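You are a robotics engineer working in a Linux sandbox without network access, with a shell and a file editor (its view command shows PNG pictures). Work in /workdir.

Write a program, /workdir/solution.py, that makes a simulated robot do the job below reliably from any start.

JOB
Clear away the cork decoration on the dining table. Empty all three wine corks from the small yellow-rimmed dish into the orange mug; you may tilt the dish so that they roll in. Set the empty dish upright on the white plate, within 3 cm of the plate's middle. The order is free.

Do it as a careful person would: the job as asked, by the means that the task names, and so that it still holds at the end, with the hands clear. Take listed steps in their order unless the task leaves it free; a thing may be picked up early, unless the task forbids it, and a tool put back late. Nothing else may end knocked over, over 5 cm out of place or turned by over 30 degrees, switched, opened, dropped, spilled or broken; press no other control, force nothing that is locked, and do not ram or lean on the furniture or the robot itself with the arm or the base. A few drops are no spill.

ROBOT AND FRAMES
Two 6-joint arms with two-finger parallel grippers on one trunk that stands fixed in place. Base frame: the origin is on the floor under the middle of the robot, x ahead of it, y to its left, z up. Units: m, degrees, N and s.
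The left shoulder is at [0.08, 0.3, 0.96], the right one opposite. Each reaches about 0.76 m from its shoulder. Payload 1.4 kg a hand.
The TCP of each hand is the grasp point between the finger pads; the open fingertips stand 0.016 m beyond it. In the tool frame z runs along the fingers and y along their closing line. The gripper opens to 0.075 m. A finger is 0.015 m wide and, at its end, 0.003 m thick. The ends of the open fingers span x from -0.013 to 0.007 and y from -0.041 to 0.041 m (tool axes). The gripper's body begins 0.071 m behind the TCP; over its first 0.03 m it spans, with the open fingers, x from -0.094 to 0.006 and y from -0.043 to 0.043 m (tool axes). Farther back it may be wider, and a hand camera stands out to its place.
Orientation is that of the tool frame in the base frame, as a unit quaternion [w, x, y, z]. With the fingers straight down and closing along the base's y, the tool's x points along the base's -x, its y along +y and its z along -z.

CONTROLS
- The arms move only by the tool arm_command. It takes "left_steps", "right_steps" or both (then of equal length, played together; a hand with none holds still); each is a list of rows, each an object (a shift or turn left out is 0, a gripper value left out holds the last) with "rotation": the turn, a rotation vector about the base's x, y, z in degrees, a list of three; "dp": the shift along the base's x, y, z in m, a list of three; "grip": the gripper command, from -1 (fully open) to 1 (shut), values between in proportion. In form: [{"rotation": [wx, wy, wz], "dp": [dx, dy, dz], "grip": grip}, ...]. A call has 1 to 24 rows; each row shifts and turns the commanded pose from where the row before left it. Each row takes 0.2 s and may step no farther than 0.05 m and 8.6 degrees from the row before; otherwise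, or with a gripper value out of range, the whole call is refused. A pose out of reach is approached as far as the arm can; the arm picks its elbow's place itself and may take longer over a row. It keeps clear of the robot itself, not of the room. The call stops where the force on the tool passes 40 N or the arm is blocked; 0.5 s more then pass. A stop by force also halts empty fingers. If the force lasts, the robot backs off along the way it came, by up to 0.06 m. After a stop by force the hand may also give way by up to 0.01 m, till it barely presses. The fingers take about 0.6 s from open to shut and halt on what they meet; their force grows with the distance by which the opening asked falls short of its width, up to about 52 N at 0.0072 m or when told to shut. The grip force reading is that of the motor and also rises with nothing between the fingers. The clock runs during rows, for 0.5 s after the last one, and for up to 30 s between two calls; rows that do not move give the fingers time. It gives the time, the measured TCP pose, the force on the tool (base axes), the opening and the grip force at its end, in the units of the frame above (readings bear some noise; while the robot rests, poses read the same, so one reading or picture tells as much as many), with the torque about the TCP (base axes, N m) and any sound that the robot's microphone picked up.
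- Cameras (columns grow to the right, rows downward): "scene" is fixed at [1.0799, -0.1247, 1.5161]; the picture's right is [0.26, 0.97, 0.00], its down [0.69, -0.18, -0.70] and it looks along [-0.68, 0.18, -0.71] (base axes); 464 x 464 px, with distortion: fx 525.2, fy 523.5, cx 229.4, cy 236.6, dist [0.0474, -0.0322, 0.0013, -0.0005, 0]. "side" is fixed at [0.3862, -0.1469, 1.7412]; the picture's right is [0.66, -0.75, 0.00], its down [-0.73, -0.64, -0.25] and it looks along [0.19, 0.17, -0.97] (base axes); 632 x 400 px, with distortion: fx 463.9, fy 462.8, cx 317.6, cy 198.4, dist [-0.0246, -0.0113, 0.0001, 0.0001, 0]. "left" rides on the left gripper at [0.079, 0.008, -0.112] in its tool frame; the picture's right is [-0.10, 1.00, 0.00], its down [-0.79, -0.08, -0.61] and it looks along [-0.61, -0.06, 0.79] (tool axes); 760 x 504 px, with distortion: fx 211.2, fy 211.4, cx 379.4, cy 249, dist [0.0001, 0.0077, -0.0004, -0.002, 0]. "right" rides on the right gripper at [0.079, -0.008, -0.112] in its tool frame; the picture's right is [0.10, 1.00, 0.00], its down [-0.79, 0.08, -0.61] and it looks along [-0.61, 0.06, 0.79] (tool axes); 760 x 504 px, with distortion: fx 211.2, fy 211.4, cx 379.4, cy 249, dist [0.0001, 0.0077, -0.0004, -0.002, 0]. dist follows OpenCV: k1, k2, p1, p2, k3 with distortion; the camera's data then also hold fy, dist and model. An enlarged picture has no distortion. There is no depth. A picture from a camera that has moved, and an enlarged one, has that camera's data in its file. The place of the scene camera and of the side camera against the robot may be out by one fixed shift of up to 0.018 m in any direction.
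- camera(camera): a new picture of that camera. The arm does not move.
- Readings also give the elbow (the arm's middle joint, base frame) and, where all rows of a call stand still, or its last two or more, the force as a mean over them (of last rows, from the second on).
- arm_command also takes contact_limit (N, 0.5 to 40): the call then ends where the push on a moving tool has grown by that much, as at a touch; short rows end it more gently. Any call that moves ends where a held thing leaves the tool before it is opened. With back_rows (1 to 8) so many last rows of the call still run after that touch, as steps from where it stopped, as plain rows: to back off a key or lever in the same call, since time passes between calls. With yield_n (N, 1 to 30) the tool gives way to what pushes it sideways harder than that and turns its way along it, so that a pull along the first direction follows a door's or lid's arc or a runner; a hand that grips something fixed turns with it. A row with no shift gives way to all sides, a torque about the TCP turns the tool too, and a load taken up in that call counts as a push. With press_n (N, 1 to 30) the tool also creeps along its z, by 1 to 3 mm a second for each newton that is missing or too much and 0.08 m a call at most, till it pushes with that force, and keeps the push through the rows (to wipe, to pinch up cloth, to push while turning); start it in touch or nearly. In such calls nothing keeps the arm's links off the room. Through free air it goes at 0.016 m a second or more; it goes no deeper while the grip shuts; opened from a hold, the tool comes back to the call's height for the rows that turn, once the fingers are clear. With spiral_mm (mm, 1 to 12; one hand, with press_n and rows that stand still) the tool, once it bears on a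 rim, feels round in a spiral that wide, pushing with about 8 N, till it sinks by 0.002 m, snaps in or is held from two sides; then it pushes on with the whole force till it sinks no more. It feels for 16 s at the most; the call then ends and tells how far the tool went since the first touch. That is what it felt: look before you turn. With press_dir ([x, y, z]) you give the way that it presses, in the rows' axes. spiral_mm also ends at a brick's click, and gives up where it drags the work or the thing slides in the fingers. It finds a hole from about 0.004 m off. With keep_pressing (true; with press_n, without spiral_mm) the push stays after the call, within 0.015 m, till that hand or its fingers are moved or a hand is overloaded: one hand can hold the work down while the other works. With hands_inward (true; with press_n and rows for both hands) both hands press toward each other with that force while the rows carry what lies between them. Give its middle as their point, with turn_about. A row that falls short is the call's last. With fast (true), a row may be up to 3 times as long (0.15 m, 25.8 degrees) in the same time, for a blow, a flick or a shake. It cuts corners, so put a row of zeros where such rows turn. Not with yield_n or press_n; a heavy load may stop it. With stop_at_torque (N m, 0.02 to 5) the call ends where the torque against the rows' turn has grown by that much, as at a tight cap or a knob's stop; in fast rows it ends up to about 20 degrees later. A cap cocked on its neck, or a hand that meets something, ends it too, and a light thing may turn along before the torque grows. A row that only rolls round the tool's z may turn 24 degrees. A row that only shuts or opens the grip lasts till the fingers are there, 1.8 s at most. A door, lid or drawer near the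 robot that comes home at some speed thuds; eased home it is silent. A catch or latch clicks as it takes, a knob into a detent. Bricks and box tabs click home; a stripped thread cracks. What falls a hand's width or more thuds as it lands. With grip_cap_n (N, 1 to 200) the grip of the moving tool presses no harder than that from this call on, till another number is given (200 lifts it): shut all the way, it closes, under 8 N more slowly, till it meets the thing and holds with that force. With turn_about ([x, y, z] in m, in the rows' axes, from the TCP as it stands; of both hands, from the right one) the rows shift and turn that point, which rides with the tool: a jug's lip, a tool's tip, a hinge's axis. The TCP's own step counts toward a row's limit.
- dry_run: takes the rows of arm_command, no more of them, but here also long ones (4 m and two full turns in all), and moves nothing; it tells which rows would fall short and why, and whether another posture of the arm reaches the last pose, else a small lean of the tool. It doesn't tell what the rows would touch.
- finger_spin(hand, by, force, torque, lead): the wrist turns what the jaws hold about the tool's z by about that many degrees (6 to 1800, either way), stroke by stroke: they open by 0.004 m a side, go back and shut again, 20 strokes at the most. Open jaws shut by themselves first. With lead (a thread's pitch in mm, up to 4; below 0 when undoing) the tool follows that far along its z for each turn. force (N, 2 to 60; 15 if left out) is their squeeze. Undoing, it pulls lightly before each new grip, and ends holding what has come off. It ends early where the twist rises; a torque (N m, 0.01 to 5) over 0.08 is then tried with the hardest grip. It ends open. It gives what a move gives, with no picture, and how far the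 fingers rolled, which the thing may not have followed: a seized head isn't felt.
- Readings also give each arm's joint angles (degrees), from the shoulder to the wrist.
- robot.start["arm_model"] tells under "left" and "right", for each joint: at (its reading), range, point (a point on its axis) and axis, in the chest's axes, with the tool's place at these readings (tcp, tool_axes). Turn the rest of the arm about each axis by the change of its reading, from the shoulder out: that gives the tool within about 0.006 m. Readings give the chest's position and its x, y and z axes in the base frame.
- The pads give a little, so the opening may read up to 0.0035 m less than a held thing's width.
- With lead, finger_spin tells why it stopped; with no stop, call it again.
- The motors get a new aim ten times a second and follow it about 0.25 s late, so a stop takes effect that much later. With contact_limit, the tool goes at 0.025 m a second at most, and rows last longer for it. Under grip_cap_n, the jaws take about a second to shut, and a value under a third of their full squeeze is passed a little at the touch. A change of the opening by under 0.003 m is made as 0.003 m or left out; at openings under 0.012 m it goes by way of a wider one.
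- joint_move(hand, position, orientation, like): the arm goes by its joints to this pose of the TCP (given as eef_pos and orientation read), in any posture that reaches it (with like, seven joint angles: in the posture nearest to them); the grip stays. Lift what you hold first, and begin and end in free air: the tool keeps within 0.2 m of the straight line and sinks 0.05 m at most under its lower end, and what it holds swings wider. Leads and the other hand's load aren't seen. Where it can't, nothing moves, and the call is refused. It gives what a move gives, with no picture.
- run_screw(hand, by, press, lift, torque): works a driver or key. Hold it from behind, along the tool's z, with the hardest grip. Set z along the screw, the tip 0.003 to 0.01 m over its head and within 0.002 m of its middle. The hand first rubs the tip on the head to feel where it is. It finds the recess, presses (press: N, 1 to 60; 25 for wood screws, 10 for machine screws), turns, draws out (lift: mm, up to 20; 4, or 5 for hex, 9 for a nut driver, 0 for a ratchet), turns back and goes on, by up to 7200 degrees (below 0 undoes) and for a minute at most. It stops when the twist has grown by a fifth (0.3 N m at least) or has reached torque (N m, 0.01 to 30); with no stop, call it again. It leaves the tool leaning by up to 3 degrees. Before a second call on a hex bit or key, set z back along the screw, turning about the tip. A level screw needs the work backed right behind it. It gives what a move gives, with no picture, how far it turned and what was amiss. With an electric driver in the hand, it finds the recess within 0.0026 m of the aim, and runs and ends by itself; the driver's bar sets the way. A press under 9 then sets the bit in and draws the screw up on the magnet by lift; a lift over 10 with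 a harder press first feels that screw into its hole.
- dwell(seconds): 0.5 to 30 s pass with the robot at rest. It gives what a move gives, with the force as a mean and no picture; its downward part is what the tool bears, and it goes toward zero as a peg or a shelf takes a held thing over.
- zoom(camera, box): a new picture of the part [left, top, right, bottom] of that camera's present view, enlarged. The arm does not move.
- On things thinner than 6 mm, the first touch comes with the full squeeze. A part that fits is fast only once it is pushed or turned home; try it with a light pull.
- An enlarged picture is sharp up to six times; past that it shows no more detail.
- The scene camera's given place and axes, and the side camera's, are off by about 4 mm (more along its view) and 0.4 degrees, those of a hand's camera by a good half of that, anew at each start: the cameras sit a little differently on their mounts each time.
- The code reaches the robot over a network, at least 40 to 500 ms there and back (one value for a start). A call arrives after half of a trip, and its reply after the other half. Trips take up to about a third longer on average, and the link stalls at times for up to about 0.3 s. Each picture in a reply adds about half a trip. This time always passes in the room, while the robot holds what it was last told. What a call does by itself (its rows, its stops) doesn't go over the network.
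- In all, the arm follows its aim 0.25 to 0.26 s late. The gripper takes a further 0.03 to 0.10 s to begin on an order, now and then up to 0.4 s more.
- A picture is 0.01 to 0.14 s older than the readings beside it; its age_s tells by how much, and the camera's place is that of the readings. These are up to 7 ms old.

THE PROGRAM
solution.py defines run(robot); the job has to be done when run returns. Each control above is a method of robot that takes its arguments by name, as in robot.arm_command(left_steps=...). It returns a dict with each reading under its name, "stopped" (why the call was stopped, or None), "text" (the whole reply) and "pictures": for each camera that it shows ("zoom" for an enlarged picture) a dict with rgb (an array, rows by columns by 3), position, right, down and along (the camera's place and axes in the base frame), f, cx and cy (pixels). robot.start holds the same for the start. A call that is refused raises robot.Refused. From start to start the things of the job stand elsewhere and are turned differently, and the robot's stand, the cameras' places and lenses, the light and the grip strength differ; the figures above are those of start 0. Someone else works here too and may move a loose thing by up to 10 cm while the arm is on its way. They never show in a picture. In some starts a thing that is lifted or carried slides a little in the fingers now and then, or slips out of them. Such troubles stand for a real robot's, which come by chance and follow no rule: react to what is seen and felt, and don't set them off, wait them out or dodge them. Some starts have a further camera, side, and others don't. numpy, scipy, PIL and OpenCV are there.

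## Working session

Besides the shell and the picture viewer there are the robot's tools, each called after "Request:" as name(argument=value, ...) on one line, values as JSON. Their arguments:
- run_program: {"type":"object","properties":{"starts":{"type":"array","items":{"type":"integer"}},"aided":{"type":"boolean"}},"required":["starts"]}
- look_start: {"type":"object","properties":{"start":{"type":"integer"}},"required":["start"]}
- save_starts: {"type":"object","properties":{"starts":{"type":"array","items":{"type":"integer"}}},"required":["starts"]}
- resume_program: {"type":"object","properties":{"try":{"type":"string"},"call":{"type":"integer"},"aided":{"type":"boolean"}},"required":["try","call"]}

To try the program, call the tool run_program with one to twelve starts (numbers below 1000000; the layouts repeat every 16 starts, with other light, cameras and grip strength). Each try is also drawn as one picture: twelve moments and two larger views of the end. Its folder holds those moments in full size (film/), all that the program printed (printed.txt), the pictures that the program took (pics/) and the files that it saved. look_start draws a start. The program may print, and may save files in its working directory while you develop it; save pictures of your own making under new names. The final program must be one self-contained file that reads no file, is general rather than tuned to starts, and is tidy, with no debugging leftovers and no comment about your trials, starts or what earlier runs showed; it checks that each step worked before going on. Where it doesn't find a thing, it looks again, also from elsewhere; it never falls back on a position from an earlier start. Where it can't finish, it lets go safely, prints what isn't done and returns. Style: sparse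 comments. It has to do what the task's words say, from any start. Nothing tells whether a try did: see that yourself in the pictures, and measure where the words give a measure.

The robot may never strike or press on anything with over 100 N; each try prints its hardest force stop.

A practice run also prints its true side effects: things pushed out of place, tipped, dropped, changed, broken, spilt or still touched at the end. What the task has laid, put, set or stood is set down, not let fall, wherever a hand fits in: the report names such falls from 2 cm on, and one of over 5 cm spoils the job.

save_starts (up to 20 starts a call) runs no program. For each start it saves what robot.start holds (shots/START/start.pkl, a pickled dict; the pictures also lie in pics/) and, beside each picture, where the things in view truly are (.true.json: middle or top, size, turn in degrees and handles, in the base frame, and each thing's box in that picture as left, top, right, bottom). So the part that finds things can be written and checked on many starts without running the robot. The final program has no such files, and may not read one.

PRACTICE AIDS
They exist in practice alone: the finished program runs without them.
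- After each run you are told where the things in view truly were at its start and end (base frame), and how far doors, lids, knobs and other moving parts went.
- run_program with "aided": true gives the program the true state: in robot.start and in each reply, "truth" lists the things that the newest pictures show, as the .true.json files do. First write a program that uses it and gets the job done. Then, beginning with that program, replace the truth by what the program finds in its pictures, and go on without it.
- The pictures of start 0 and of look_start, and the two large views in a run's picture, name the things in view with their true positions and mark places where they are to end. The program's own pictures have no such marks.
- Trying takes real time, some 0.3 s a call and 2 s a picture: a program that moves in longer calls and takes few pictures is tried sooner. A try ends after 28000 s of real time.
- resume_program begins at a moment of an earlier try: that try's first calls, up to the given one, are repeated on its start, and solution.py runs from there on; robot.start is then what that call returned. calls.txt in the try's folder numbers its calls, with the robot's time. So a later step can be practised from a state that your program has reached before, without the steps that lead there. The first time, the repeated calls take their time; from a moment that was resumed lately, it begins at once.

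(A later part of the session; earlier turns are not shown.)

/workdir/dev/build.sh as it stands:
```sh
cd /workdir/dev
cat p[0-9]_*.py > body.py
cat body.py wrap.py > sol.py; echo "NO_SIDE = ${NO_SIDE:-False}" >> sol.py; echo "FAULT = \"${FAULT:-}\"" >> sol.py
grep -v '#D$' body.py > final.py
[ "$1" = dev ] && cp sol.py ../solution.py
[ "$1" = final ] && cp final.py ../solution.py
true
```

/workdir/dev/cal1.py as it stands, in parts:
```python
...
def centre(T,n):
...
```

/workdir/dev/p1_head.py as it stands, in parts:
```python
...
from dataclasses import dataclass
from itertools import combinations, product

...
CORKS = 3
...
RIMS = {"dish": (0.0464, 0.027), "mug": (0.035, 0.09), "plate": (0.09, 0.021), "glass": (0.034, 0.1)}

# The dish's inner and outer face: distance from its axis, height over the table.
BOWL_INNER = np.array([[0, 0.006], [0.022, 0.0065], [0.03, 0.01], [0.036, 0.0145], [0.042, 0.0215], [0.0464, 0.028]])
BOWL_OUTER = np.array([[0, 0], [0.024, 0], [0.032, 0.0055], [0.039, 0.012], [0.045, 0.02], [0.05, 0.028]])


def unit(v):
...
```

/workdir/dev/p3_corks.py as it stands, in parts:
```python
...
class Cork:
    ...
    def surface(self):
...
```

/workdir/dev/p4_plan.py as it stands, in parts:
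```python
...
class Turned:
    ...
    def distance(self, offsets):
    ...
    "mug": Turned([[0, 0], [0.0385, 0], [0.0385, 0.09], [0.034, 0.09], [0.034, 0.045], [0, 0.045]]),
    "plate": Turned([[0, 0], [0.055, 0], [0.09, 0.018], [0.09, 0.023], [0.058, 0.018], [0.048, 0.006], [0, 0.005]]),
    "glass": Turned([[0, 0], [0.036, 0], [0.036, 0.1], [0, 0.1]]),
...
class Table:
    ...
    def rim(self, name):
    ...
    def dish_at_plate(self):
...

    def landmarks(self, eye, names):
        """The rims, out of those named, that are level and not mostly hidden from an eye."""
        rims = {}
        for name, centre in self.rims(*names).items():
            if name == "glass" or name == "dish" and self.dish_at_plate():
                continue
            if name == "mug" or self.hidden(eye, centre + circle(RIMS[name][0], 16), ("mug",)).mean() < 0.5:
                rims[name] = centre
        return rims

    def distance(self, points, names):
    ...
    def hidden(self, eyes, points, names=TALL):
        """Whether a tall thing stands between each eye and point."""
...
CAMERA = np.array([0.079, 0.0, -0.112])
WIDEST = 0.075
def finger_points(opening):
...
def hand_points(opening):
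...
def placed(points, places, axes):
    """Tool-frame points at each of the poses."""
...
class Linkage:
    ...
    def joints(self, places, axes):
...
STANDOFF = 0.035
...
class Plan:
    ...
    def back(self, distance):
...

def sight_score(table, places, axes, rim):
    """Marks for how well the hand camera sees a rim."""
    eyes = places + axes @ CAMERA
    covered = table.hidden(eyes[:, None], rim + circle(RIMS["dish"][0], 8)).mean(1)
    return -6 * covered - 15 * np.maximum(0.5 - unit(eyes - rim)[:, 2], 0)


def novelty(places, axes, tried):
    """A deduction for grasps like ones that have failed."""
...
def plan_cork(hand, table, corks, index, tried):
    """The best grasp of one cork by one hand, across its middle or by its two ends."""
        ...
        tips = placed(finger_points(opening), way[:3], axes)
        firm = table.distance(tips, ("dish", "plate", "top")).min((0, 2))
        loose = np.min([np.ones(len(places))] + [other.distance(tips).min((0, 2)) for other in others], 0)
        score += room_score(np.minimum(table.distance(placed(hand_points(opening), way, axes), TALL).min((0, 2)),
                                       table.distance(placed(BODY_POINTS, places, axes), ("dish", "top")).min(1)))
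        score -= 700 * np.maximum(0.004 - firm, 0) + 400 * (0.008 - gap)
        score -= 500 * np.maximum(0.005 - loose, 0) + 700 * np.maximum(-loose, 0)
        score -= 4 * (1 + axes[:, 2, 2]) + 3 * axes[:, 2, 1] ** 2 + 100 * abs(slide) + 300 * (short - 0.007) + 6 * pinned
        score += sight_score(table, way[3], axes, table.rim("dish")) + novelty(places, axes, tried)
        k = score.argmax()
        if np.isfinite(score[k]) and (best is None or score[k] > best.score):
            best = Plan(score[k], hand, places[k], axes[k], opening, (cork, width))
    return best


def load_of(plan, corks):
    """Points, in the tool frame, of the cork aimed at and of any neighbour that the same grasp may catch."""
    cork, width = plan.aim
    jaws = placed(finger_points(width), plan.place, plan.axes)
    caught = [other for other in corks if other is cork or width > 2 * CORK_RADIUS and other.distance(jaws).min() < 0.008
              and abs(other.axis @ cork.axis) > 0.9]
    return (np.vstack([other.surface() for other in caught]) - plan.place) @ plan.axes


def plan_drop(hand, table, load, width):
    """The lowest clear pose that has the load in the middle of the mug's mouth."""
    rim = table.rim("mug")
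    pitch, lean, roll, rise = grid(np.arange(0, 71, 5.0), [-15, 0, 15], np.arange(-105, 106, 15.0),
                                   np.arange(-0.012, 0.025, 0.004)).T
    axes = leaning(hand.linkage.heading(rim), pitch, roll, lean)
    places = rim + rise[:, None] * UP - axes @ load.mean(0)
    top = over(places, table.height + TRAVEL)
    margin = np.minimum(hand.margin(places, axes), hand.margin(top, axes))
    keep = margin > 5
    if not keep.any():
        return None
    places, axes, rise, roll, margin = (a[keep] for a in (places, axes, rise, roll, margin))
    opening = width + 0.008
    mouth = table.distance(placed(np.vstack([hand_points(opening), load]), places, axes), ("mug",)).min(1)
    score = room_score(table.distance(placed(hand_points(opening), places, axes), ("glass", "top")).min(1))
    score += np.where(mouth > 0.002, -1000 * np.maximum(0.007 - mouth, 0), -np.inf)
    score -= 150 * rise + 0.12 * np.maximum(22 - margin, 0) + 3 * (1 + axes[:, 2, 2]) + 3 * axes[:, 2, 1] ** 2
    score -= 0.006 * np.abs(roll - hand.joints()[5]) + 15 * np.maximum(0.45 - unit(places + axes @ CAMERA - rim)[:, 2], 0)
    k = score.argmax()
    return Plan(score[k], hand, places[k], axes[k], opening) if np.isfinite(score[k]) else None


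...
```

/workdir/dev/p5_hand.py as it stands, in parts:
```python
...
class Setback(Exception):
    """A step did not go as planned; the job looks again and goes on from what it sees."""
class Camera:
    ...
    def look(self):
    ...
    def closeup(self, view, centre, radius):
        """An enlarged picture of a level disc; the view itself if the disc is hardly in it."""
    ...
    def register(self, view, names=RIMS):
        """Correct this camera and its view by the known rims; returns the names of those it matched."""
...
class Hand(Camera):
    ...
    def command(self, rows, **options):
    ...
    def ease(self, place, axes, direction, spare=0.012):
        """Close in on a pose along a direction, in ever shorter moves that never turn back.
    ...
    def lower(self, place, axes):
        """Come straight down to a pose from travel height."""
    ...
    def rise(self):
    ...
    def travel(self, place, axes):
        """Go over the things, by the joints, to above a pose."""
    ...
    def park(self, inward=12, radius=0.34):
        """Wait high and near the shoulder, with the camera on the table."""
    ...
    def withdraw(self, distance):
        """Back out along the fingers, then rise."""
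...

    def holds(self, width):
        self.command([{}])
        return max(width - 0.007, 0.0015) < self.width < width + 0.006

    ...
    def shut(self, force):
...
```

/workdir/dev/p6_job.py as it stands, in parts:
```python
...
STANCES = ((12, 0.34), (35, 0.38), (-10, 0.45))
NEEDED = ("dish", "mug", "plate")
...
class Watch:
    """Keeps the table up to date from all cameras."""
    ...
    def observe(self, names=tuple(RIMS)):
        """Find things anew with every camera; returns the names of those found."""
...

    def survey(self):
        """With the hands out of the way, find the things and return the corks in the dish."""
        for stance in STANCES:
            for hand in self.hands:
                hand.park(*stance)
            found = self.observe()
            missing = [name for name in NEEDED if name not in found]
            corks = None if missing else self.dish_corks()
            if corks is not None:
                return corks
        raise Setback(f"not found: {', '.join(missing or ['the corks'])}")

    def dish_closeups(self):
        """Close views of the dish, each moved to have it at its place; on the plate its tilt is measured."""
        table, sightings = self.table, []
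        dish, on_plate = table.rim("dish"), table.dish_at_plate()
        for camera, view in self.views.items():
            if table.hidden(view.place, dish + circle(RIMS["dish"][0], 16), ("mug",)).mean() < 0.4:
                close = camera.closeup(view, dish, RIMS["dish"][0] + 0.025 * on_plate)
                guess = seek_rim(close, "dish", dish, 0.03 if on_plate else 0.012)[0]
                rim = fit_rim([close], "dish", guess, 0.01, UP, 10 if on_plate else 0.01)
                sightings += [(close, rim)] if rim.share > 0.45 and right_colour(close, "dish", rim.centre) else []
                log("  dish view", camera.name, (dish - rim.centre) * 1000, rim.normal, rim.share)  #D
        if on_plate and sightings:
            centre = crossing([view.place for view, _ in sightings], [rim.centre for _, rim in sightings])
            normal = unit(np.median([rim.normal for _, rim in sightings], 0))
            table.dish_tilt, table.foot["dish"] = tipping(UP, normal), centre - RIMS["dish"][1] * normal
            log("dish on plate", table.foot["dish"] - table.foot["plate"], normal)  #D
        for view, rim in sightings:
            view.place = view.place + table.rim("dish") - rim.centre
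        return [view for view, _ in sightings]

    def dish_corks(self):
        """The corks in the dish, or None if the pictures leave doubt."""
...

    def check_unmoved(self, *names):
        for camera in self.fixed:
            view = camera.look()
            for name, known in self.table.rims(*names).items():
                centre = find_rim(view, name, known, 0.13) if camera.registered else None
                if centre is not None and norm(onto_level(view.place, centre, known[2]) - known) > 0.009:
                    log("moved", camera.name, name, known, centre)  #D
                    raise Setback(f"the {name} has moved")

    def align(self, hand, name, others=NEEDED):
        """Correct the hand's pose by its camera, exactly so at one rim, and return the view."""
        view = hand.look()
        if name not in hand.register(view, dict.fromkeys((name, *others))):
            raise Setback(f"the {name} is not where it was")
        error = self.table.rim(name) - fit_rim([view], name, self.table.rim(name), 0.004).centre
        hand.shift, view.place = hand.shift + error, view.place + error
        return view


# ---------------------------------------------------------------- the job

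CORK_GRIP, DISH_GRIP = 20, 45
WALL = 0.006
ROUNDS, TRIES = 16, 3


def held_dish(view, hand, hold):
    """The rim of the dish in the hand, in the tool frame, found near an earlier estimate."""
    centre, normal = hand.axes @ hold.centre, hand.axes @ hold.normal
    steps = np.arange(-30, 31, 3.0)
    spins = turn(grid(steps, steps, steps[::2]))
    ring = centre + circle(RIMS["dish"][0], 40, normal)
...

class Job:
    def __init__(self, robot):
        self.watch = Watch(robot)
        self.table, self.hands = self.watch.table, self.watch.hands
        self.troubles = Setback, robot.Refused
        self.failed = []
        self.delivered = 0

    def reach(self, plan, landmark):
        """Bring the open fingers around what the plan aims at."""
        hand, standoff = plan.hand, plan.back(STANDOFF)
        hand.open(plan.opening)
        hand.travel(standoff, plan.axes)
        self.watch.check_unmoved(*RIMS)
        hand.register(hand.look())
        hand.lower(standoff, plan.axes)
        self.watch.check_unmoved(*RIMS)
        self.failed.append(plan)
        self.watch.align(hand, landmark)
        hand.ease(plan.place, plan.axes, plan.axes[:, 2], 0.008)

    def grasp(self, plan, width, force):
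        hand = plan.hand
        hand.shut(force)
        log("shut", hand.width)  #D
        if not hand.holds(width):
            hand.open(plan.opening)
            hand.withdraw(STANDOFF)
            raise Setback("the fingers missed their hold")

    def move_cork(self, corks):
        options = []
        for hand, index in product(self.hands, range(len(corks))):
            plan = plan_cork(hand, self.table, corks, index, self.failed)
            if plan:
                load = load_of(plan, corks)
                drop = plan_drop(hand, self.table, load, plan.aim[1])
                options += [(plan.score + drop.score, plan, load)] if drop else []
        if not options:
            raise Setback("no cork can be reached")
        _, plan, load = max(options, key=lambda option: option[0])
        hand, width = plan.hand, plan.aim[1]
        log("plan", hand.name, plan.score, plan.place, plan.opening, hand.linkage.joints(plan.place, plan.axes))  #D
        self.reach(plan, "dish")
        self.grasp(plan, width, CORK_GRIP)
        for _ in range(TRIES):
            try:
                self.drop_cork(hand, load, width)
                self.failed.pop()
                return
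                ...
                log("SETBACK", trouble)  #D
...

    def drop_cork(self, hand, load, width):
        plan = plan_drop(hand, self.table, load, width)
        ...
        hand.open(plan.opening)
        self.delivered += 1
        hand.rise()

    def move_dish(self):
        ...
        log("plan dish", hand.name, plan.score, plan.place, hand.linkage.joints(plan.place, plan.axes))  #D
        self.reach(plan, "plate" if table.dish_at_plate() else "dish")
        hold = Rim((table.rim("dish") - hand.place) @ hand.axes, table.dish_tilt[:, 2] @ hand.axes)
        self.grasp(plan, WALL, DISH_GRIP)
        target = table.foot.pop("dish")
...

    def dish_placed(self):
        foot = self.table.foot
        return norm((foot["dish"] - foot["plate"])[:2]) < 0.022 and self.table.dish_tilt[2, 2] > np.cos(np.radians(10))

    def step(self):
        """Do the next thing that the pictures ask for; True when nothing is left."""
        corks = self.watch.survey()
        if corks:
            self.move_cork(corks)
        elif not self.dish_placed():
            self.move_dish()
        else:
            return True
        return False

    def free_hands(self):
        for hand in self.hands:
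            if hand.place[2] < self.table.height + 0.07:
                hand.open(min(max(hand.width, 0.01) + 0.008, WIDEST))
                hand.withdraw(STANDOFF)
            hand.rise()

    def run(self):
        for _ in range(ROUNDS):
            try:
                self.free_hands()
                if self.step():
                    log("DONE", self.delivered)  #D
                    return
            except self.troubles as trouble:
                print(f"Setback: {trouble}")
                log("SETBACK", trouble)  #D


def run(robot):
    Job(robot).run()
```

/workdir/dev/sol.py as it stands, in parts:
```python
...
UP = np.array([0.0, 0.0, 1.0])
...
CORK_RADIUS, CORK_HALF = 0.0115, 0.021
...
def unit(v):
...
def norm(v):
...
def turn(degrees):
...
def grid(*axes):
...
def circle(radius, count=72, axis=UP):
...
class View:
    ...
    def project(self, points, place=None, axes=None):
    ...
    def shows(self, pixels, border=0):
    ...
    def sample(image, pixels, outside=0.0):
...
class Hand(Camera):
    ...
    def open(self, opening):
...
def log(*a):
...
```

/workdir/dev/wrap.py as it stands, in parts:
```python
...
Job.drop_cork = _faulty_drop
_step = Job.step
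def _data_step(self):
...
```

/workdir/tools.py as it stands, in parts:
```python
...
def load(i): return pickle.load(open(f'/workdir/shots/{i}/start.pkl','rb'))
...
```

View /workdir/pics/a.png

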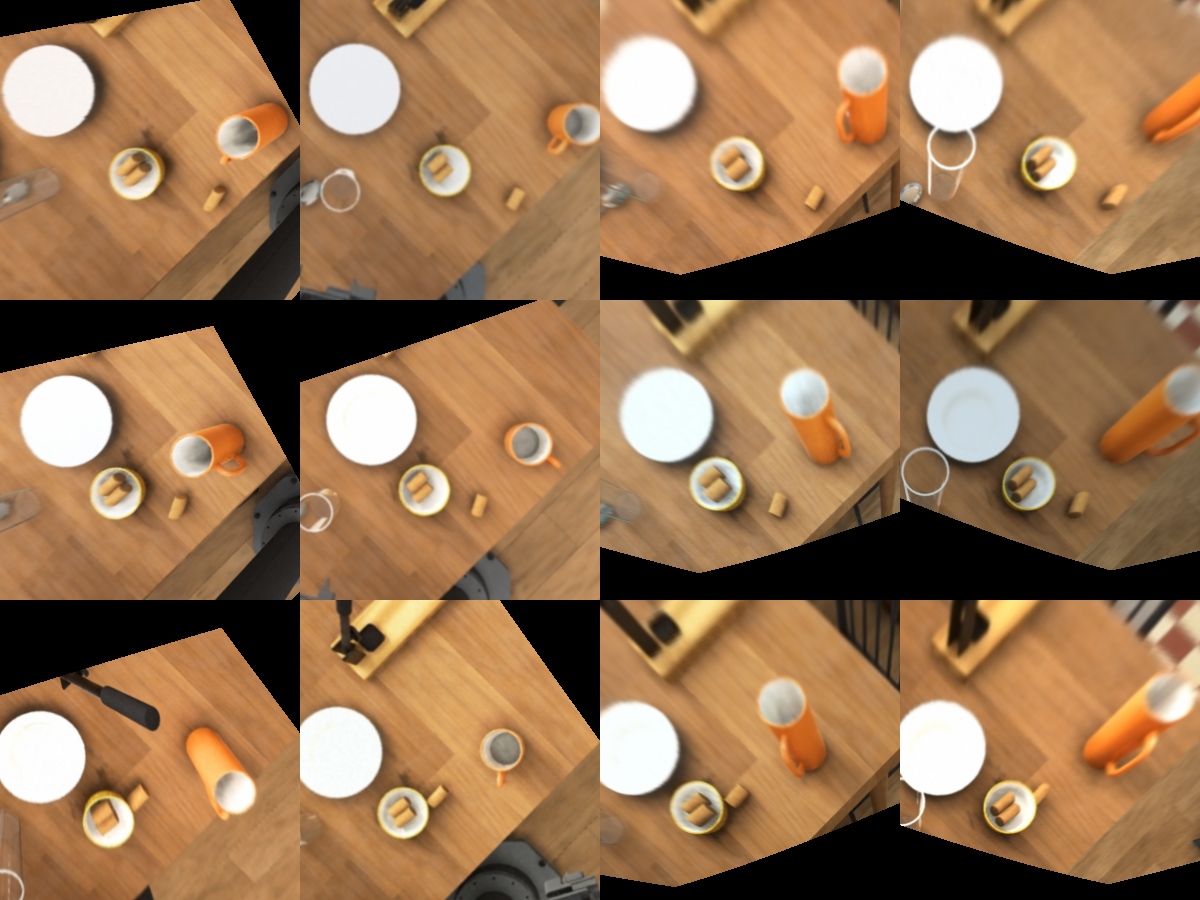

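```bash
cd /workdir/dev; cat > t_stray.py <<'E'
import sys,pickle,time; sys.path.insert(0,'..'); from tools import sheet; from sol import *
class Edges:
    def __init__(self, view, near, blur):
        self.view = view
        scale = view.scale(near)
        light = np.log(cv2.GaussianBlur(view.rgb[..., 1], (0, 0), max(blur * scale, 0.3)) + 10)
        self.slope = np.stack(np.gradient(light)[::-1], -1) * scale * max(blur, 0.8 / scale)
        self.corky = (view.tint > 0.2) & (view.yellow > 0.36) & (view.yellow < 0.75)
    def score(self, centres, axes):
        view = self.view
        sight = unit(centres - view.place)
        side = unit(np.cross(axes, sight) + 1e-6)
        bulge = np.cross(side, axes)
        bulge *= -np.sign((bulge * sight).sum(1) * (axes * sight).sum(1) + 1e-9)[:, None]
        basis = np.stack([side, bulge, axes], 1)
        points = view.project(centres[:, None] + OUT @ basis)
        tangent = unit(view.project(centres[:, None] + (OUT + 0.002 * TAN) @ basis) - points)
        column, row = np.moveaxis(np.clip(np.rint(points), 0, view.size - 1).astype(int), -1, 0)
        slope = self.slope[row, column]
        edge = np.abs(slope[..., 0] * tangent[..., 1] - slope[..., 1] * tangent[..., 0]) - np.abs((slope * tangent).sum(-1))
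        inner = np.clip(np.rint(0.5 * (points + points.mean(1, keepdims=True))), 0, view.size - 1).astype(int)
        return np.clip(edge / TAU, 0, 1).mean(1) * self.corky[inner[..., 1], inner[..., 0]].mean(1) ** 2 * view.shows(points).mean(1)
a = np.radians([25, 70, 110, 155]); t = np.linspace(0.8, -0.8, 5)
OUT = np.vstack([np.c_[CORK_RADIUS * np.cos(a), CORK_RADIUS * np.sin(a), CORK_HALF + 0 * a], np.c_[-CORK_RADIUS + 0 * t, 0 * t, CORK_HALF * t]])
TAN = np.vstack([np.c_[-np.sin(a), np.cos(a), 0 * a], np.c_[0 * t, 0 * t, 1 + 0 * t]])
OUT, TAN = np.vstack([OUT, -OUT]), np.vstack([TAN, TAN])
TAU=0.05
if __name__=='__main__':
  D=pickle.load(open('stray.pkl','rb'))
  AX=np.vstack([circle(1,20)[:10],[UP]])
  for s in D:
    foot,h,handles,views=D[s]['second']; t0=time.time()
    if D[s]['zooms']:
        for z in D[s]['zooms'][:2]:
            p=z.project(D[s]['stray']); print('   tint %.2f yellow %.2f'%(z.sample(z.tint,p[None])[0],z.sample(z.yellow,p[None])[0]),end='')
        print()
    side=np.arange(-0.3,0.3,0.004); P=np.array([0.56,0.02,h])+grid(side,side,[0.])
    P=P[(norm((P-foot['dish'])[:,:2])>0.045)&(norm((P-foot['mug'])[:,:2])>0.045)]
    E=[Edges(v,P.mean(0),0.002) for v in views]
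    S=np.array([[e.score(P+(CORK_HALF if ax[2] else CORK_RADIUS)*UP,np.tile(ax,(len(P),1))) for e in E] for ax in AX])
    tot=np.sort(S,1)[:,-3:].mean(1); best=tot.max(0); res=[]
    for k in range(4):
        i=best.argmax(); j=tot[:,i].argmax()
        res.append('%.2f %s %s'%(best[i],S[j,:,i].round(1),((P[i]-D[s]['stray'])[:2]*1000).round() if D[s]['zooms'] else P[i][:2].round(2))); best=np.where(norm(P-P[i])>0.03,best,0)
    print(s,'%.1fs'%(time.time()-t0),' | '.join(res))
E
python3 t_stray.py
```

```text
   tint 0.43 yellow 0.51   tint 0.39 yellow 0.51
42 4.6s 0.75 [0.8 0.7 0.7 0.8] [ 0. -1.] | 0.58 [0.5 0.5 0.6 0.6] [348. 215.] | 0.53 [0.1 0.3 0.6 0.7] [372. 195.] | 0.51 [0.1 0.4 0.6 0.6] [380. 143.]
   tint 0.42 yellow 0.54   tint 0.39 yellow 0.52
43 4.6s 0.70 [0.8 0.8 0.5 0.4] [ 3. -1.] | 0.60 [0.  0.6 0.6 0.5] [311. 163.] | 0.57 [0.  0.5 0.6 0.6] [343.  95.] | 0.56 [0.  0.6 0.5 0.6] [339. 135.]
   tint 0.43 yellow 0.52   tint 0.43 yellow 0.53
44 4.6s 0.76 [1.  0.7 0.2 0.6] [-2. -2.] | 0.58 [0.  0.5 0.5 0.7] [158. 110.] | 0.55 [0.  0.5 0.6 0.6] [202. 150.] | 0.55 [0.  0.5 0.5 0.6] [174.  74.]
   tint 0.42 yellow 0.49   tint 0.42 yellow 0.51
45 4.5s 0.77 [0.7 0.8 0.7 0.7] [0. 2.] | 0.46 [0.  0.  0.6 0.8] [336. 174.] | 0.43 [0.4 0.4 0.1 0.5] [100. 142.] | 0.43 [0.5 0.3 0.5 0. ] [188. 114.]
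46 4.7s 0.61 [0.5 0.5 0.6 0.7] [0.77 0.12] | 0.59 [0.6 0.6 0.4 0.6] [0.8  0.09] | 0.55 [0.4 0.4 0.5 0.7] [0.8  0.05] | 0.54 [0.1 0.4 0.5 0.7] [ 0.85 -0.  ]
   tint 0.43 yellow 0.53   tint 0.43 yellow 0.52
47 4.6s 0.76 [0.8 0.8 0.7 0.1] [-1.  5.] | 0.58 [0.  0.5 0.7 0.6] [263. 149.] | 0.57 [0.  0.4 0.6 0.7] [375.  -3.] | 0.56 [0.  0.5 0.5 0.7] [291. 113.]
48 4.6s 0.62 [0.2 0.6 0.6 0.7] [0.81 0.08] | 0.58 [0.2 0.6 0.5 0.7] [0.83 0.06] | 0.56 [0.7 0.5 0.4 0.5] [0.82 0.11] | 0.55 [0.2 0.5 0.6 0.6] [0.83 0.02]
   tint 0.53 yellow 0.44   tint 0.46 yellow 0.52
49 4.6s 0.85 [0.8 0.8 0.6 0.9] [ 2. -0.] | 0.56 [0.  0.5 0.6 0.6] [362. 100.] | 0.56 [0.  0.6 0.5 0.6] [334. 160.] | 0.55 [0.  0.5 0.5 0.7] [314. 184.]
```

```bash
cd /workdir/dev; python3 - <<'E'
p=open('p3_corks.py').read()
p=p.rstrip('\n')+'''


class Outlines:
    """How well one picture shows a cork's outline in any pose, whatever lies behind it."""

    ARC, STRAIGHT = np.radians([25, 70, 110, 155]), np.linspace(0.8, -0.8, 5) * CORK_HALF
    HALF = np.array([[CORK_RADIUS * np.cos(a), CORK_RADIUS * np.sin(a), CORK_HALF] for a in ARC]
                    + [[-CORK_RADIUS, 0, s] for s in STRAIGHT])
    POINTS = np.vstack([HALF, -HALF])
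    TANGENTS = np.array(2 * ([[-np.sin(a), np.cos(a), 0] for a in ARC] + [[0, 0, 1]] * len(STRAIGHT)))

    def __init__(self, view, near, blur):
        self.view, width = view, blur * view.scale(near)
        light = np.log(cv2.GaussianBlur(view.rgb[..., 1], (0, 0), max(width, 0.3)) + 10)
        self.slope = np.stack(np.gradient(light)[::-1], -1) * max(width, 0.8)
        self.brown = (view.tint > 0.2) & (view.yellow > 0.36) & (view.yellow < 0.75)

    def at(self, image, pixels):
        column, row = np.moveaxis(np.clip(np.rint(pixels), 0, self.view.size - 1).astype(int), -1, 0)
        return image[row, column]

    def score(self, centres, axes):
        sight = unit(centres - self.view.place)
        side = unit(np.cross(axes, sight) + 1e-6)
        bulge = np.cross(side, axes)
        bulge *= -np.sign((bulge * sight).sum(1) * (axes * sight).sum(1) + 1e-9)[:, None]
        basis = np.stack([side, bulge, axes], 1)
        pixels = self.view.project(centres[:, None] + self.POINTS @ basis)
        tangent = unit(self.view.project(centres[:, None] + (self.POINTS + 0.002 * self.TANGENTS) @ basis) - pixels)
        slope = self.at(self.slope, pixels)
        edge = np.abs((slope * tangent[..., ::-1]) @ [1, -1]) - np.abs((slope * tangent).sum(-1))
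        brown = self.at(self.brown, 0.5 * (pixels + pixels.mean(1, keepdims=True))).mean(1)
        return np.clip(edge / 0.05, 0, 1).mean(1) * brown ** 2 * self.view.shows(pixels).mean(1)


def agreement(outlines, centres, axes):
    """The mean score of cork poses over all pictures but the worst, if there are more than two."""
    scores = np.sort([picture.score(centres, axes) for picture in outlines], 0)
    return scores[int(len(outlines) > 2):].mean(0)


def seek_cork(outlines, cork, span):
    """Shift a cork on its level and turn it about the vertical till it fits best; returns it and its score."""
    steps = grid(*[np.linspace(-1, 1, 9)] * 2, np.linspace(-1, 1, 5))
    for reach, angle in ((span, 16), (span / 3, 6)):
        centres, axes = cork.centre + steps * [reach, reach, 0], turn(steps[:, 2:] * angle * UP) @ cork.axis
        scores = agreement(outlines, centres, axes)
        cork = Cork(centres[scores.argmax()], axes[scores.argmax()])
    return cork, scores.max()


def likely_corks(views, ground, count):
    """The lying or standing corks on these points of the ground that fit the pictures best."""
    outlines = [Outlines(view, ground.mean(0), 0.002) for view in views]
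    poses = [(CORK_RADIUS * UP, axis) for axis in circle(1, 20)[:10]] + [(CORK_HALF * UP, UP)]
    scores = np.array([agreement(outlines, ground + rise, np.tile(axis, (len(ground), 1))) for rise, axis in poses])
    for _ in range(count):
        pose, place = np.unravel_index(scores.argmax(), scores.shape)
        if scores[pose, place] > 0.5:
            yield Cork(ground[place] + poses[pose][0], poses[pose][1])
        scores[:, norm(ground - ground[place]) < 0.02] = 0


'''
open('p3_corks.py','w').write(p)
E
sh build.sh; cat > t_stray.py <<'E'
import sys,pickle,time; from sol import *
D=pickle.load(open('stray.pkl','rb'))
for s in D:
    if not D[s]['zooms']: continue
    foot,h,handles,views=D[s]['second']; t0=time.time()
    side=np.arange(-0.05,0.05,0.004); P=D[s]['stray']*[1,1,0]+[0,0,h]+grid(side,side,[0.])
    P=P[(norm((P-foot['dish'])[:,:2])>0.045)&(norm((P-foot['mug'])[:,:2])>0.045)]
    for c in likely_corks(views,P,2):
      for blur in (0.0007,0.0012):
        O=[Outlines(z,c.centre,blur) for z in D[s]['zooms']]
        f,sc=seek_cork(O,c,0.006)
        print(s,blur,'%.2f'%sc,np.round([o.score(f.centre[None],f.axis[None])[0] for o in O],2),np.round([seek_cork([o],f,0.003)[1] for o in O],2),((f.centre-D[s]['stray'])*1000).round(1),round((np.degrees(np.arctan2(f.axis[1],f.axis[0]))-D[s]['yaw'])%180-90), '%.1fs'%(time.time()-t0))
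E
python3 t_stray.py
```

```text
42 0.0007 0.81 [0.61 0.92 0.9  0.49] [0.89 0.92 0.97 0.82] [-2.5  0.5 -0.5] -2 0.2s
42 0.0012 0.83 [0.59 0.91 0.99 0.57] [0.89 0.91 0.99 0.9 ] [-2.5  1.  -0.5] -1 0.3s
43 0.0007 0.80 [0.71 0.68 0.95 0.73] [0.92 0.94 0.98 0.78] [ 0.5  1.5 -0.5] 0 0.2s
43 0.0012 0.84 [0.76 0.8  0.97 0.61] [0.91 0.94 1.   0.8 ] [ 0.   1.  -0.5] 0 0.2s
43 0.0007 0.33 [0.37 0.41 0.22 0.14] [0.51 0.47 0.22 0.17] [ 7. 26.  9.] 44 0.3s
43 0.0012 0.41 [0.45 0.59 0.11 0.19] [0.55 0.66 0.19 0.29] [-2. 28.  9.] 44 0.3s
44 0.0007 0.79 [0.85 0.74 0.18 0.77] [0.97 0.86 0.26 0.87] [-0.   1.5 -0.5] 2 0.2s
44 0.0012 0.88 [0.89 0.87 0.13 0.88] [1.   0.9  0.28 0.91] [-0.5  1.  -0.5] 2 0.2s
45 0.0007 0.75 [0.8  0.75 0.44 0.7 ] [0.89 0.83 0.88 0.81] [ 0.5 -0.5 -0.5] -3 0.2s
45 0.0012 0.84 [0.85 0.84 0.61 0.83] [0.89 0.88 0.92 0.85] [ 1.  -0.5 -0.5] -5 0.2s
47 0.0007 0.91 [0.98 0.9  0.86 0.18] [1.   0.96 0.95 0.36] [ 2.   0.  -0.5] 2 0.2s
47 0.0012 0.93 [0.94 0.96 0.89 0.22] [1.   0.98 0.97 0.33] [ 2.5  0.5 -0.5] 2 0.2s
49 0.0007 0.83 [0.8  0.88 0.38 0.82] [0.89 0.93 0.65 0.82] [2. 0. 0.] 86 0.2s
49 0.0012 0.85 [0.86 0.89 0.37 0.81] [0.9  0.91 0.71 0.88] [3.  0.5 0. ] 86 0.2s
```

```bash
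cd /workdir/dev; python3 - <<'E'
p=open('p3_corks.py').read()
p=p.replace("def likely_corks(views, ground, count):","def likely_corks(views, ground, least):")
p=p.replace('''    for _ in range(count):
        pose, place = np.unravel_index(scores.argmax(), scores.shape)
        if scores[pose, place] > 0.5:
            yield Cork(ground[place] + poses[pose][0], poses[pose][1])
        scores[:, norm(ground - ground[place]) < 0.02] = 0
''','''    while scores.max() > least:
        pose, place = np.unravel_index(scores.argmax(), scores.shape)
        log("  likely", ground[place], scores.max())  #D
        yield Cork(ground[place] + poses[pose][0], poses[pose][1])
        scores[:, norm(ground - ground[place]) < 0.02] = 0
''')
open('p3_corks.py','w').write(p)

p=open('p1_head.py').read()
p=p.replace("from itertools import combinations, product","from itertools import combinations, islice, product")
p=p.replace("# The dish's inner and outer face: distance from its axis, height over the table.","# Faces of the dish and the plate: distance from the axis, height over the table.")
p=p.replace("[0.045, 0.02], [0.05, 0.028]])\n","[0.045, 0.02], [0.05, 0.028]])\nPLATE_TOP = np.array([[0, 0.005], [0.048, 0.006], [0.058, 0.018], [0.09, 0.023]])\n")
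open('p1_head.py','w').write(p)

p=open('p4_plan.py').read()
p=p.replace("[0.09, 0.018], [0.09, 0.023], [0.058, 0.018], [0.048, 0.006], [0, 0.005]])","[0.09, 0.018], *PLATE_TOP[::-1]])")
p=p.replace('''    def landmarks(self''','''    def inside(self, points, name):
        return norm((points - self.foot[name])[..., :2]) < 0.046

    def ground(self, radius=0.36):
        """Points on the table and the plate, all around the dish and the mug."""
        side = np.arange(-radius, radius, 0.004)
        offsets = grid(side, side, [0.0])
        points = (self.foot["dish"] + self.foot["mug"]) / 2 + offsets[norm(offsets) < radius]
        points[:, 2] = self.height + np.interp(norm((points - self.foot["plate"])[:, :2]), *PLATE_TOP.T, right=0)
        return points[~self.inside(points, "dish") & ~self.inside(points, "mug")]

    def landmarks(self''')
p=p.replace('''sight_score(table, way[3], axes, table.rim("dish")) + novelty(places, axes, tried)
        k = score.argmax()''','''sight_score(table, way[3], axes, cork.centre + 0.01 * UP) + novelty(places, axes, tried)
        k = score.argmax()''')
p=p.replace('''def sight_score(table, places, axes, rim):
    """Marks for how well the hand camera sees a rim."""
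    eyes = places + axes @ CAMERA
    covered = table.hidden(eyes[:, None], rim + circle(RIMS["dish"][0], 8)).mean(1)
    return -6 * covered - 15 * np.maximum(0.5 - unit(eyes - rim)[:, 2], 0)''','''def sight_score(table, places, axes, point):
    """Marks for how well the hand camera sees what lies around a point."""
    eyes = places + axes @ CAMERA
    covered = table.hidden(eyes[:, None], point + circle(RIMS["dish"][0], 8)).mean(1)
    return -6 * covered - 15 * np.maximum(0.5 - unit(eyes - point)[:, 2], 0)''')
a=p.index("def load_of"); b=p.index("def plan_drop")
p=p[:a]+'''def load_of(plan, corks):
    """The cork aimed at and any neighbour that the same grasp may catch by its ends, in the tool frame."""
    cork, width = plan.aim
    jaws = placed(finger_points(width), plan.place, plan.axes)
    return [Cork((other.centre - plan.place) @ plan.axes, other.axis @ plan.axes) for other in corks
            if other is cork or abs(other.axis @ plan.axes[:, 1]) > 0.9 and other.distance(jaws).min() < 0.008]


'''+p[b:]
p=p.replace('''    rim = table.rim("mug")
    pitch, lean, roll, rise''','''    rim, cargo = table.rim("mug"), np.vstack([cork.surface() for cork in load])
    pitch, lean, roll, rise''').replace("axes @ load.mean(0)","axes @ cargo.mean(0)").replace("hand_points(opening), load]","hand_points(opening), cargo]")
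open('p4_plan.py','w').write(p)

p=open('p5_hand.py').read()
p=p.replace('''    def holds(self, width):
        self.command([{}])
        return max(width - 0.007, 0.0015) < self.width''','''    def holds(self, width, give=0.007):
        self.command([{}])
        return max(width - give, 0.0015) < self.width''')
open('p5_hand.py','w').write(p)

p=open('p6_job.py').read()
a=p.index("    def survey(self):"); b=p.index("    def dish_closeups")
p=p[:a]+'''    def survey(self, expected):
        """With the hands out of the way, find the things and return the corks outside the mug."""
        corks = None
        for stance in STANCES:
            for hand in self.hands:
                hand.park(*stance)
            found = self.observe()
            missing = [name for name in NEEDED if name not in found]
            in_dish = None if missing else self.dish_corks()
            if in_dish is None:
                continue
            short = len(in_dish) < expected
            corks = in_dish + (self.stray_corks(short) if short or not in_dish else [])
            if len(corks) >= expected:
                break
        if corks is None:
            raise Setback(f"not found: {', '.join(missing or ['the corks'])}")
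        return corks

'''+p[b:]
p=p.replace('''    def check_unmoved(self''','''    def stray_corks(self, thorough):
        """Corks that lie outside the dish and the mug, each confirmed in two close views."""
        corks = []
        for guess in islice(likely_corks(self.views.values(), self.table.ground(), 0.45 if thorough else 0.62), 8):
            outlines = [Outlines(camera.closeup(view, guess.centre, 0.035), guess.centre, 0.001)
                        for camera, view in self.views.items()]
            cork, score = seek_cork(outlines, guess, 0.006)
            clear = sum(seek_cork([picture], cork, 0.003)[1] > 0.77 for picture in outlines)
            log("  stray?", cork.centre, cork.axis, score, [seek_cork([o], cork, 0.003)[1] for o in outlines])  #D
            if score > 0.6 and clear > 1 and all(norm(cork.centre - other.centre) > 0.02 for other in corks):
                corks.append(cork)
        log("strays", len(corks))  #D
        return corks

    def check_unmoved(self''')
p=p.replace('''        return view


# ---------------------------------------------------------------- the job''','''        return view

    @staticmethod
    def align_to_cork(hand, cork):
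        """Correct the hand's pose by its camera, exactly so at a stray cork."""
        view = hand.look()
        hand.register(view)
        seen, score = seek_cork([Outlines(view, cork.centre, 0.0012)], cork, 0.012)
        log("align cork", (cork.centre - seen.centre) * 1000, score)  #D
        if score < 0.5:
            raise Setback("the cork is not where it was")
        hand.shift = hand.shift + cork.centre - seen.centre


# ---------------------------------------------------------------- the job''')
a=p.index("class Job:"); b=p.index("    def drop_cork")
p=p[:a]+'''class Job:
    def __init__(self, robot):
        self.watch = Watch(robot)
        self.table, self.hands = self.watch.table, self.watch.hands
        self.troubles = Setback, robot.Refused
        self.failed = []
        self.corks_left = CORKS

    def reach(self, plan, stray=None):
        """Bring the open fingers around what the plan aims at."""
        hand, standoff = plan.hand, plan.back(STANDOFF)
        hand.open(plan.opening)
        hand.travel(standoff, plan.axes)
        self.watch.check_unmoved(*RIMS)
        hand.register(hand.look())
        hand.lower(standoff, plan.axes)
        self.watch.check_unmoved(*RIMS)
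        self.failed.append(plan)
        if stray:
            self.watch.align_to_cork(hand, stray)
        else:
            self.watch.align(hand, "plate" if self.table.dish_at_plate() else "dish")
        hand.ease(plan.place, plan.axes, plan.axes[:, 2], 0.008)

    def grasp(self, plan, width, give, force):
        hand = plan.hand
        hand.shut(force)
        log("shut", hand.width)  #D
        if not hand.holds(width, give):
            hand.open(plan.opening)
            hand.withdraw(STANDOFF)
            raise Setback("the fingers missed their hold")

    def choose_cork(self, corks):
        """The best grasp that can also bring its load to the mug, with that load; None if there is none."""
        options = []
        for hand, index in product(self.hands, range(len(corks))):
            plan = plan_cork(hand, self.table, corks, index, self.failed)
            if plan:
                load = load_of(plan, corks)
                drop = plan_drop(hand, self.table, load, plan.aim[1])
                options += [(plan.score + drop.score, plan, load)] if drop else []
        return max(options, key=lambda option: option[0])[1:] if options else None

    def move_cork(self, plan, load):
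        hand, (cork, width) = plan.hand, plan.aim
        log("plan", hand.name, plan.score, plan.place, plan.opening, hand.linkage.joints(plan.place, plan.axes))  #D
        self.reach(plan, None if self.table.inside(cork.centre, "dish") else cork)
        self.grasp(plan, width, 0.003, CORK_GRIP)
        for _ in range(TRIES):
            try:
                self.drop_cork(hand, load, width)
                self.failed.pop()
                return
            except self.troubles as trouble:
                log("SETBACK", trouble)  #D
                if not hand.holds(width):
                    raise Setback("the cork has slipped out") from trouble
                hand.rise()
                self.watch.observe()
        hand.travel(plan.place, plan.axes)
        hand.lower(plan.place + 0.003 * UP, plan.axes)
        hand.open(plan.opening)
        raise Setback("the cork could not be brought to the mug")

'''+p[b:]
p=p.replace("        self.delivered += 1\n","        self.corks_left -= len(load)\n")
p=p.replace('''self.reach(plan, "plate" if table.dish_at_plate() else "dish")''','self.reach(plan)')
p=p.replace("self.grasp(plan, WALL, DISH_GRIP)","self.grasp(plan, WALL, WALL, DISH_GRIP)")
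a=p.index("    def dish_placed")
p=p[:a]+'''    def dish_placed(self):
        table = self.table
        return (all(name in table.foot for name in NEEDED) and table.dish_tilt[2, 2] > np.cos(np.radians(10))
                and norm((table.foot["dish"] - table.foot["plate"])[:2]) < 0.022)

    def step(self):
        """Do the next thing that the pictures ask for; False when there is none."""
        corks = self.watch.survey(self.corks_left)
        self.corks_left = max(self.corks_left, len(corks))
        if choice := self.choose_cork(corks):
            self.move_cork(*choice)
        elif not self.dish_placed():
            self.move_dish()
        else:
            return False
        return True

    def free_hands(self):
        for hand in self.hands:
            if hand.place[2] < self.table.height + 0.07:
                hand.open(min(max(hand.width, 0.01) + 0.008, WIDEST))
                hand.withdraw(STANDOFF)
            hand.rise()

    def run(self):
        for remaining in range(ROUNDS, -1, -1):
            try:
                self.free_hands()
                if not remaining or not self.step():
                    break
            except self.troubles as trouble:
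                print(f"Setback: {trouble}")
                log("SETBACK", trouble)  #D
        log("DONE", self.corks_left, self.dish_placed())  #D
        if self.corks_left > 0:
            print(f"Not done: {self.corks_left} of the corks not known to be in the mug.")
        if not self.dish_placed():
            print("Not done: the dish does not stand in the middle of the plate.")


def run(robot):
    Job(robot).run()
'''
open('p6_job.py','w').write(p)
p=open('wrap.py').read()
p=p[:p.index("_step = Job.step")]
open('wrap.py','w').write(p)
E
FAULT=cork sh build.sh dev; python3 -c "import sol"
```

```text
(no output)
```

Request:
run_program(starts=[42,44,47,49,50,52])

```text
start 42: the program ran to its end; ended at 290 s after 258 calls; force stops 0; side effects: none; picture: runs/012_start42/film.png
truly, at the start (base frame, m): wine cork middle [0.51, 0.025, 0.768], turned 43.0 degrees; mug middle [0.587, -0.156, 0.795], turned 136.0 degrees; wine cork middle [0.533, 0.004, 0.786], turned 53.0 degrees; wine cork middle [0.531, 0.036, 0.772], turned 43.0 degrees; small dish middle [0.516, 0.021, 0.765], turned 45.0 degrees; side plate middle [0.675, 0.202, 0.762], turned -137.0 degrees; tumbler middle [0.484, 0.223, 0.8], turned 45.0 degrees; spoon middle [0.42, 0.337, 0.752], turned -135.0 degrees
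truly, at the end (base frame, m): wine cork middle [0.591, -0.168, 0.779], turned -52.0 degrees; mug middle [0.587, -0.156, 0.795], turned 136.0 degrees; wine cork middle [0.607, -0.181, 0.767], turned 119.0 degrees; wine cork middle [0.602, -0.147, 0.777], turned -9.0 degrees; small dish middle [0.675, 0.202, 0.77], turned 59.0 degrees; side plate middle [0.675, 0.202, 0.762], turned -137.0 degrees; tumbler middle [0.484, 0.223, 0.8], turned 45.0 degrees; spoon middle [0.42, 0.337, 0.752], turned -135.0 degrees; dinner plate middle [0.537, 0.453, 0.762], turned 45.0 degrees
truly, parts that move: nutcracker lever turns from 0 (shut) to 60 (open) degrees: 0.1 at the start, 0.1 to 0.1 on the way, 0.1 at the end
Setback: the cork has slipped out

start 44: the program ran to its end; ended at 412 s after 322 calls; force stops 0; side effects: none; picture: runs/012_start44/film.png
truly, at the start (base frame, m): wine cork middle [0.475, 0.061, 0.768], turned 43.0 degrees; mug middle [0.535, -0.073, 0.795], turned 139.0 degrees; wine cork middle [0.498, 0.039, 0.786], turned 53.0 degrees; wine cork middle [0.496, 0.071, 0.772], turned 43.0 degrees; small dish middle [0.481, 0.057, 0.765], turned 45.0 degrees; side plate middle [0.583, 0.177, 0.762], turned -42.0 degrees; tumbler middle [0.449, 0.258, 0.8], turned 45.0 degrees; spoon middle [0.385, 0.372, 0.752], turned -135.0 degrees
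truly, at the end (base frame, m): wine cork middle [0.551, -0.076, 0.79], turned -21.0 degrees; mug middle [0.535, -0.073, 0.795], turned 139.0 degrees; wine cork middle [0.542, -0.096, 0.767], turned 59.0 degrees; wine cork middle [0.558, -0.074, 0.767], turned -131.0 degrees; small dish middle [0.58, 0.175, 0.77], turned 46.0 degrees; side plate middle [0.583, 0.177, 0.762], turned -42.0 degrees; tumbler middle [0.449, 0.258, 0.8], turned 45.0 degrees; spoon middle [0.385, 0.372, 0.752], turned -135.0 degrees; dinner plate middle [0.502, 0.488, 0.762], turned 45.0 degrees
truly, parts that move: nutcracker lever turns from 0 (shut) to 60 (open) degrees: 0.1 at the start, 0.1 to 0.1 on the way, 0.1 at the end
Setback: the cork has slipped out

start 47: the program ran to its end; ended at 321 s after 323 calls; force stops 0; side effects: none; picture: runs/012_start47/film.png
truly, at the start (base frame, m): wine cork middle [0.439, 0.096, 0.768], turned 43.0 degrees; mug middle [0.551, -0.109, 0.795], turned 175.0 degrees; wine cork middle [0.463, 0.075, 0.786], turned 53.0 degrees; wine cork middle [0.461, 0.106, 0.772], turned 43.0 degrees; small dish middle [0.446, 0.092, 0.765], turned 45.0 degrees; side plate middle [0.566, 0.225, 0.762], turned -34.0 degrees; tumbler middle [0.414, 0.293, 0.8], turned 45.0 degrees; spoon middle [0.349, 0.407, 0.752], turned -135.0 degrees; dinner plate middle [0.467, 0.523, 0.762], turned 45.0 degrees
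truly, at the end (base frame, m): wine cork middle [0.561, -0.129, 0.777], turned -8.0 degrees; mug middle [0.551, -0.109, 0.795], turned 175.0 degrees; wine cork middle [0.575, -0.11, 0.767], turned 66.0 degrees; wine cork middle [0.579, -0.09, 0.796], turned 11.0 degrees; small dish middle [0.567, 0.227, 0.77], turned 36.0 degrees; side plate middle [0.566, 0.225, 0.762], turned -34.0 degrees; tumbler middle [0.414, 0.293, 0.8], turned 45.0 degrees; spoon middle [0.349, 0.407, 0.752], turned -135.0 degrees; dinner plate middle [0.467, 0.523, 0.762], turned 45.0 degrees; nutcracker lever middle [0.809, 0.139, 0.925], turned to 0.1 degrees (shut 0.0, open 60.0)
truly, parts that move: nutcracker lever turns from 0 (shut) to 60 (open) degrees: 0.1 at the start, 0.1 to 0.1 on the way, 0.1 at the end
Setback: the cork has slipped out

start 49: the program ran to its end; ended at 357 s after 367 calls; force stops 0; side effects: none; picture: runs/012_start49/film.png
truly, at the start (base frame, m): wine cork middle [0.475, 0.06, 0.768], turned 43.0 degrees; mug middle [0.498, -0.113, 0.795], turned 156.0 degrees; wine cork middle [0.498, 0.039, 0.786], turned 53.0 degrees; wine cork middle [0.496, 0.071, 0.772], turned 43.0 degrees; small dish middle [0.481, 0.056, 0.765], turned 45.0 degrees; side plate middle [0.588, 0.197, 0.762], turned 48.0 degrees; tumbler middle [0.449, 0.258, 0.8], turned 45.0 degrees; spoon middle [0.385, 0.372, 0.752], turned -135.0 degrees
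truly, at the end (base frame, m): wine cork middle [0.509, -0.109, 0.773], turned 126.0 degrees; mug middle [0.498, -0.113, 0.795], turned 156.0 degrees; wine cork middle [0.488, -0.078, 0.771], turned -40.0 degrees; wine cork middle [0.517, -0.134, 0.767], turned -81.0 degrees; small dish middle [0.589, 0.196, 0.77], turned 43.0 degrees; side plate middle [0.588, 0.197, 0.762], turned 48.0 degrees; tumbler middle [0.449, 0.258, 0.8], turned 45.0 degrees; spoon middle [0.385, 0.372, 0.752], turned -135.0 degrees; dinner plate middle [0.502, 0.488, 0.762], turned 45.0 degrees
truly, parts that move: nutcracker lever turns from 0 (shut) to 60 (open) degrees: 0.1 at the start, 0.1 to 0.1 on the way, 0.1 at the end
Setback: the cork has slipped out
Setback: the dish is not where it was

start 50: the program ran to its end; ended at 318 s after 289 calls; force stops 0; side effects: none; picture: runs/012_start50/film.png
truly, at the start (base frame, m): wine cork middle [0.475, 0.061, 0.768], turned 43.0 degrees; mug middle [0.549, -0.044, 0.795], turned -157.0 degrees; wine cork middle [0.498, 0.039, 0.786], turned 53.0 degrees; wine cork middle [0.496, 0.071, 0.772], turned 43.0 degrees; small dish middle [0.481, 0.057, 0.765], turned 45.0 degrees; side plate middle [0.653, 0.235, 0.762], turned 127.0 degrees; tumbler middle [0.449, 0.258, 0.8], turned 45.0 degrees; spoon middle [0.385, 0.372, 0.752], turned -135.0 degrees
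truly, at the end (base frame, m): wine cork middle [0.559, -0.057, 0.777], turned -81.0 degrees; mug middle [0.549, -0.044, 0.795], turned -157.0 degrees; wine cork middle [0.572, -0.038, 0.767], turned -129.0 degrees; wine cork middle [0.573, -0.029, 0.793], turned -45.0 degrees; small dish middle [0.655, 0.234, 0.77], turned 42.0 degrees; side plate middle [0.653, 0.235, 0.762], turned 127.0 degrees; tumbler middle [0.449, 0.258, 0.8], turned 45.0 degrees; spoon middle [0.385, 0.372, 0.752], turned -135.0 degrees; dinner plate middle [0.502, 0.488, 0.762], turned 45.0 degrees
truly, parts that move: nutcracker lever turns from 0 (shut) to 60 (open) degrees: 0.1 at the start, 0.1 to 0.1 on the way, 0.1 at the end
Setback: the cork has slipped out

start 52: the program ran to its end; ended at 484 s after 351 calls; force stops 0; side effects: none; picture: runs/012_start52/film.png
truly, at the start (base frame, m): wine cork middle [0.475, 0.061, 0.768], turned 43.0 degrees; mug middle [0.404, -0.047, 0.795], turned 126.0 degrees; wine cork middle [0.498, 0.039, 0.786], turned 53.0 degrees; wine cork middle [0.496, 0.071, 0.772], turned 43.0 degrees; small dish middle [0.481, 0.057, 0.765], turned 45.0 degrees; side plate middle [0.642, 0.229, 0.762], turned 148.0 degrees; tumbler middle [0.449, 0.258, 0.8], turned 45.0 degrees; spoon middle [0.385, 0.372, 0.752], turned -135.0 degrees
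truly, at the end (base frame, m): wine cork middle [0.42, -0.067, 0.786], turned 57.0 degrees; mug middle [0.404, -0.047, 0.795], turned 126.0 degrees; wine cork middle [0.407, -0.074, 0.767], turned -122.0 degrees; wine cork middle [0.422, -0.053, 0.767], turned -122.0 degrees; small dish middle [0.645, 0.23, 0.77], turned 53.0 degrees; side plate middle [0.642, 0.229, 0.762], turned 148.0 degrees; tumbler middle [0.449, 0.258, 0.8], turned 45.0 degrees; spoon middle [0.385, 0.372, 0.752], turned -135.0 degrees; dinner plate middle [0.502, 0.488, 0.762], turned 45.0 degrees
truly, parts that move: nutcracker lever turns from 0 (shut) to 60 (open) degrees: 0.1 at the start, 0.1 to 0.1 on the way, 0.1 at the end
Setback: the cork has slipped out
```

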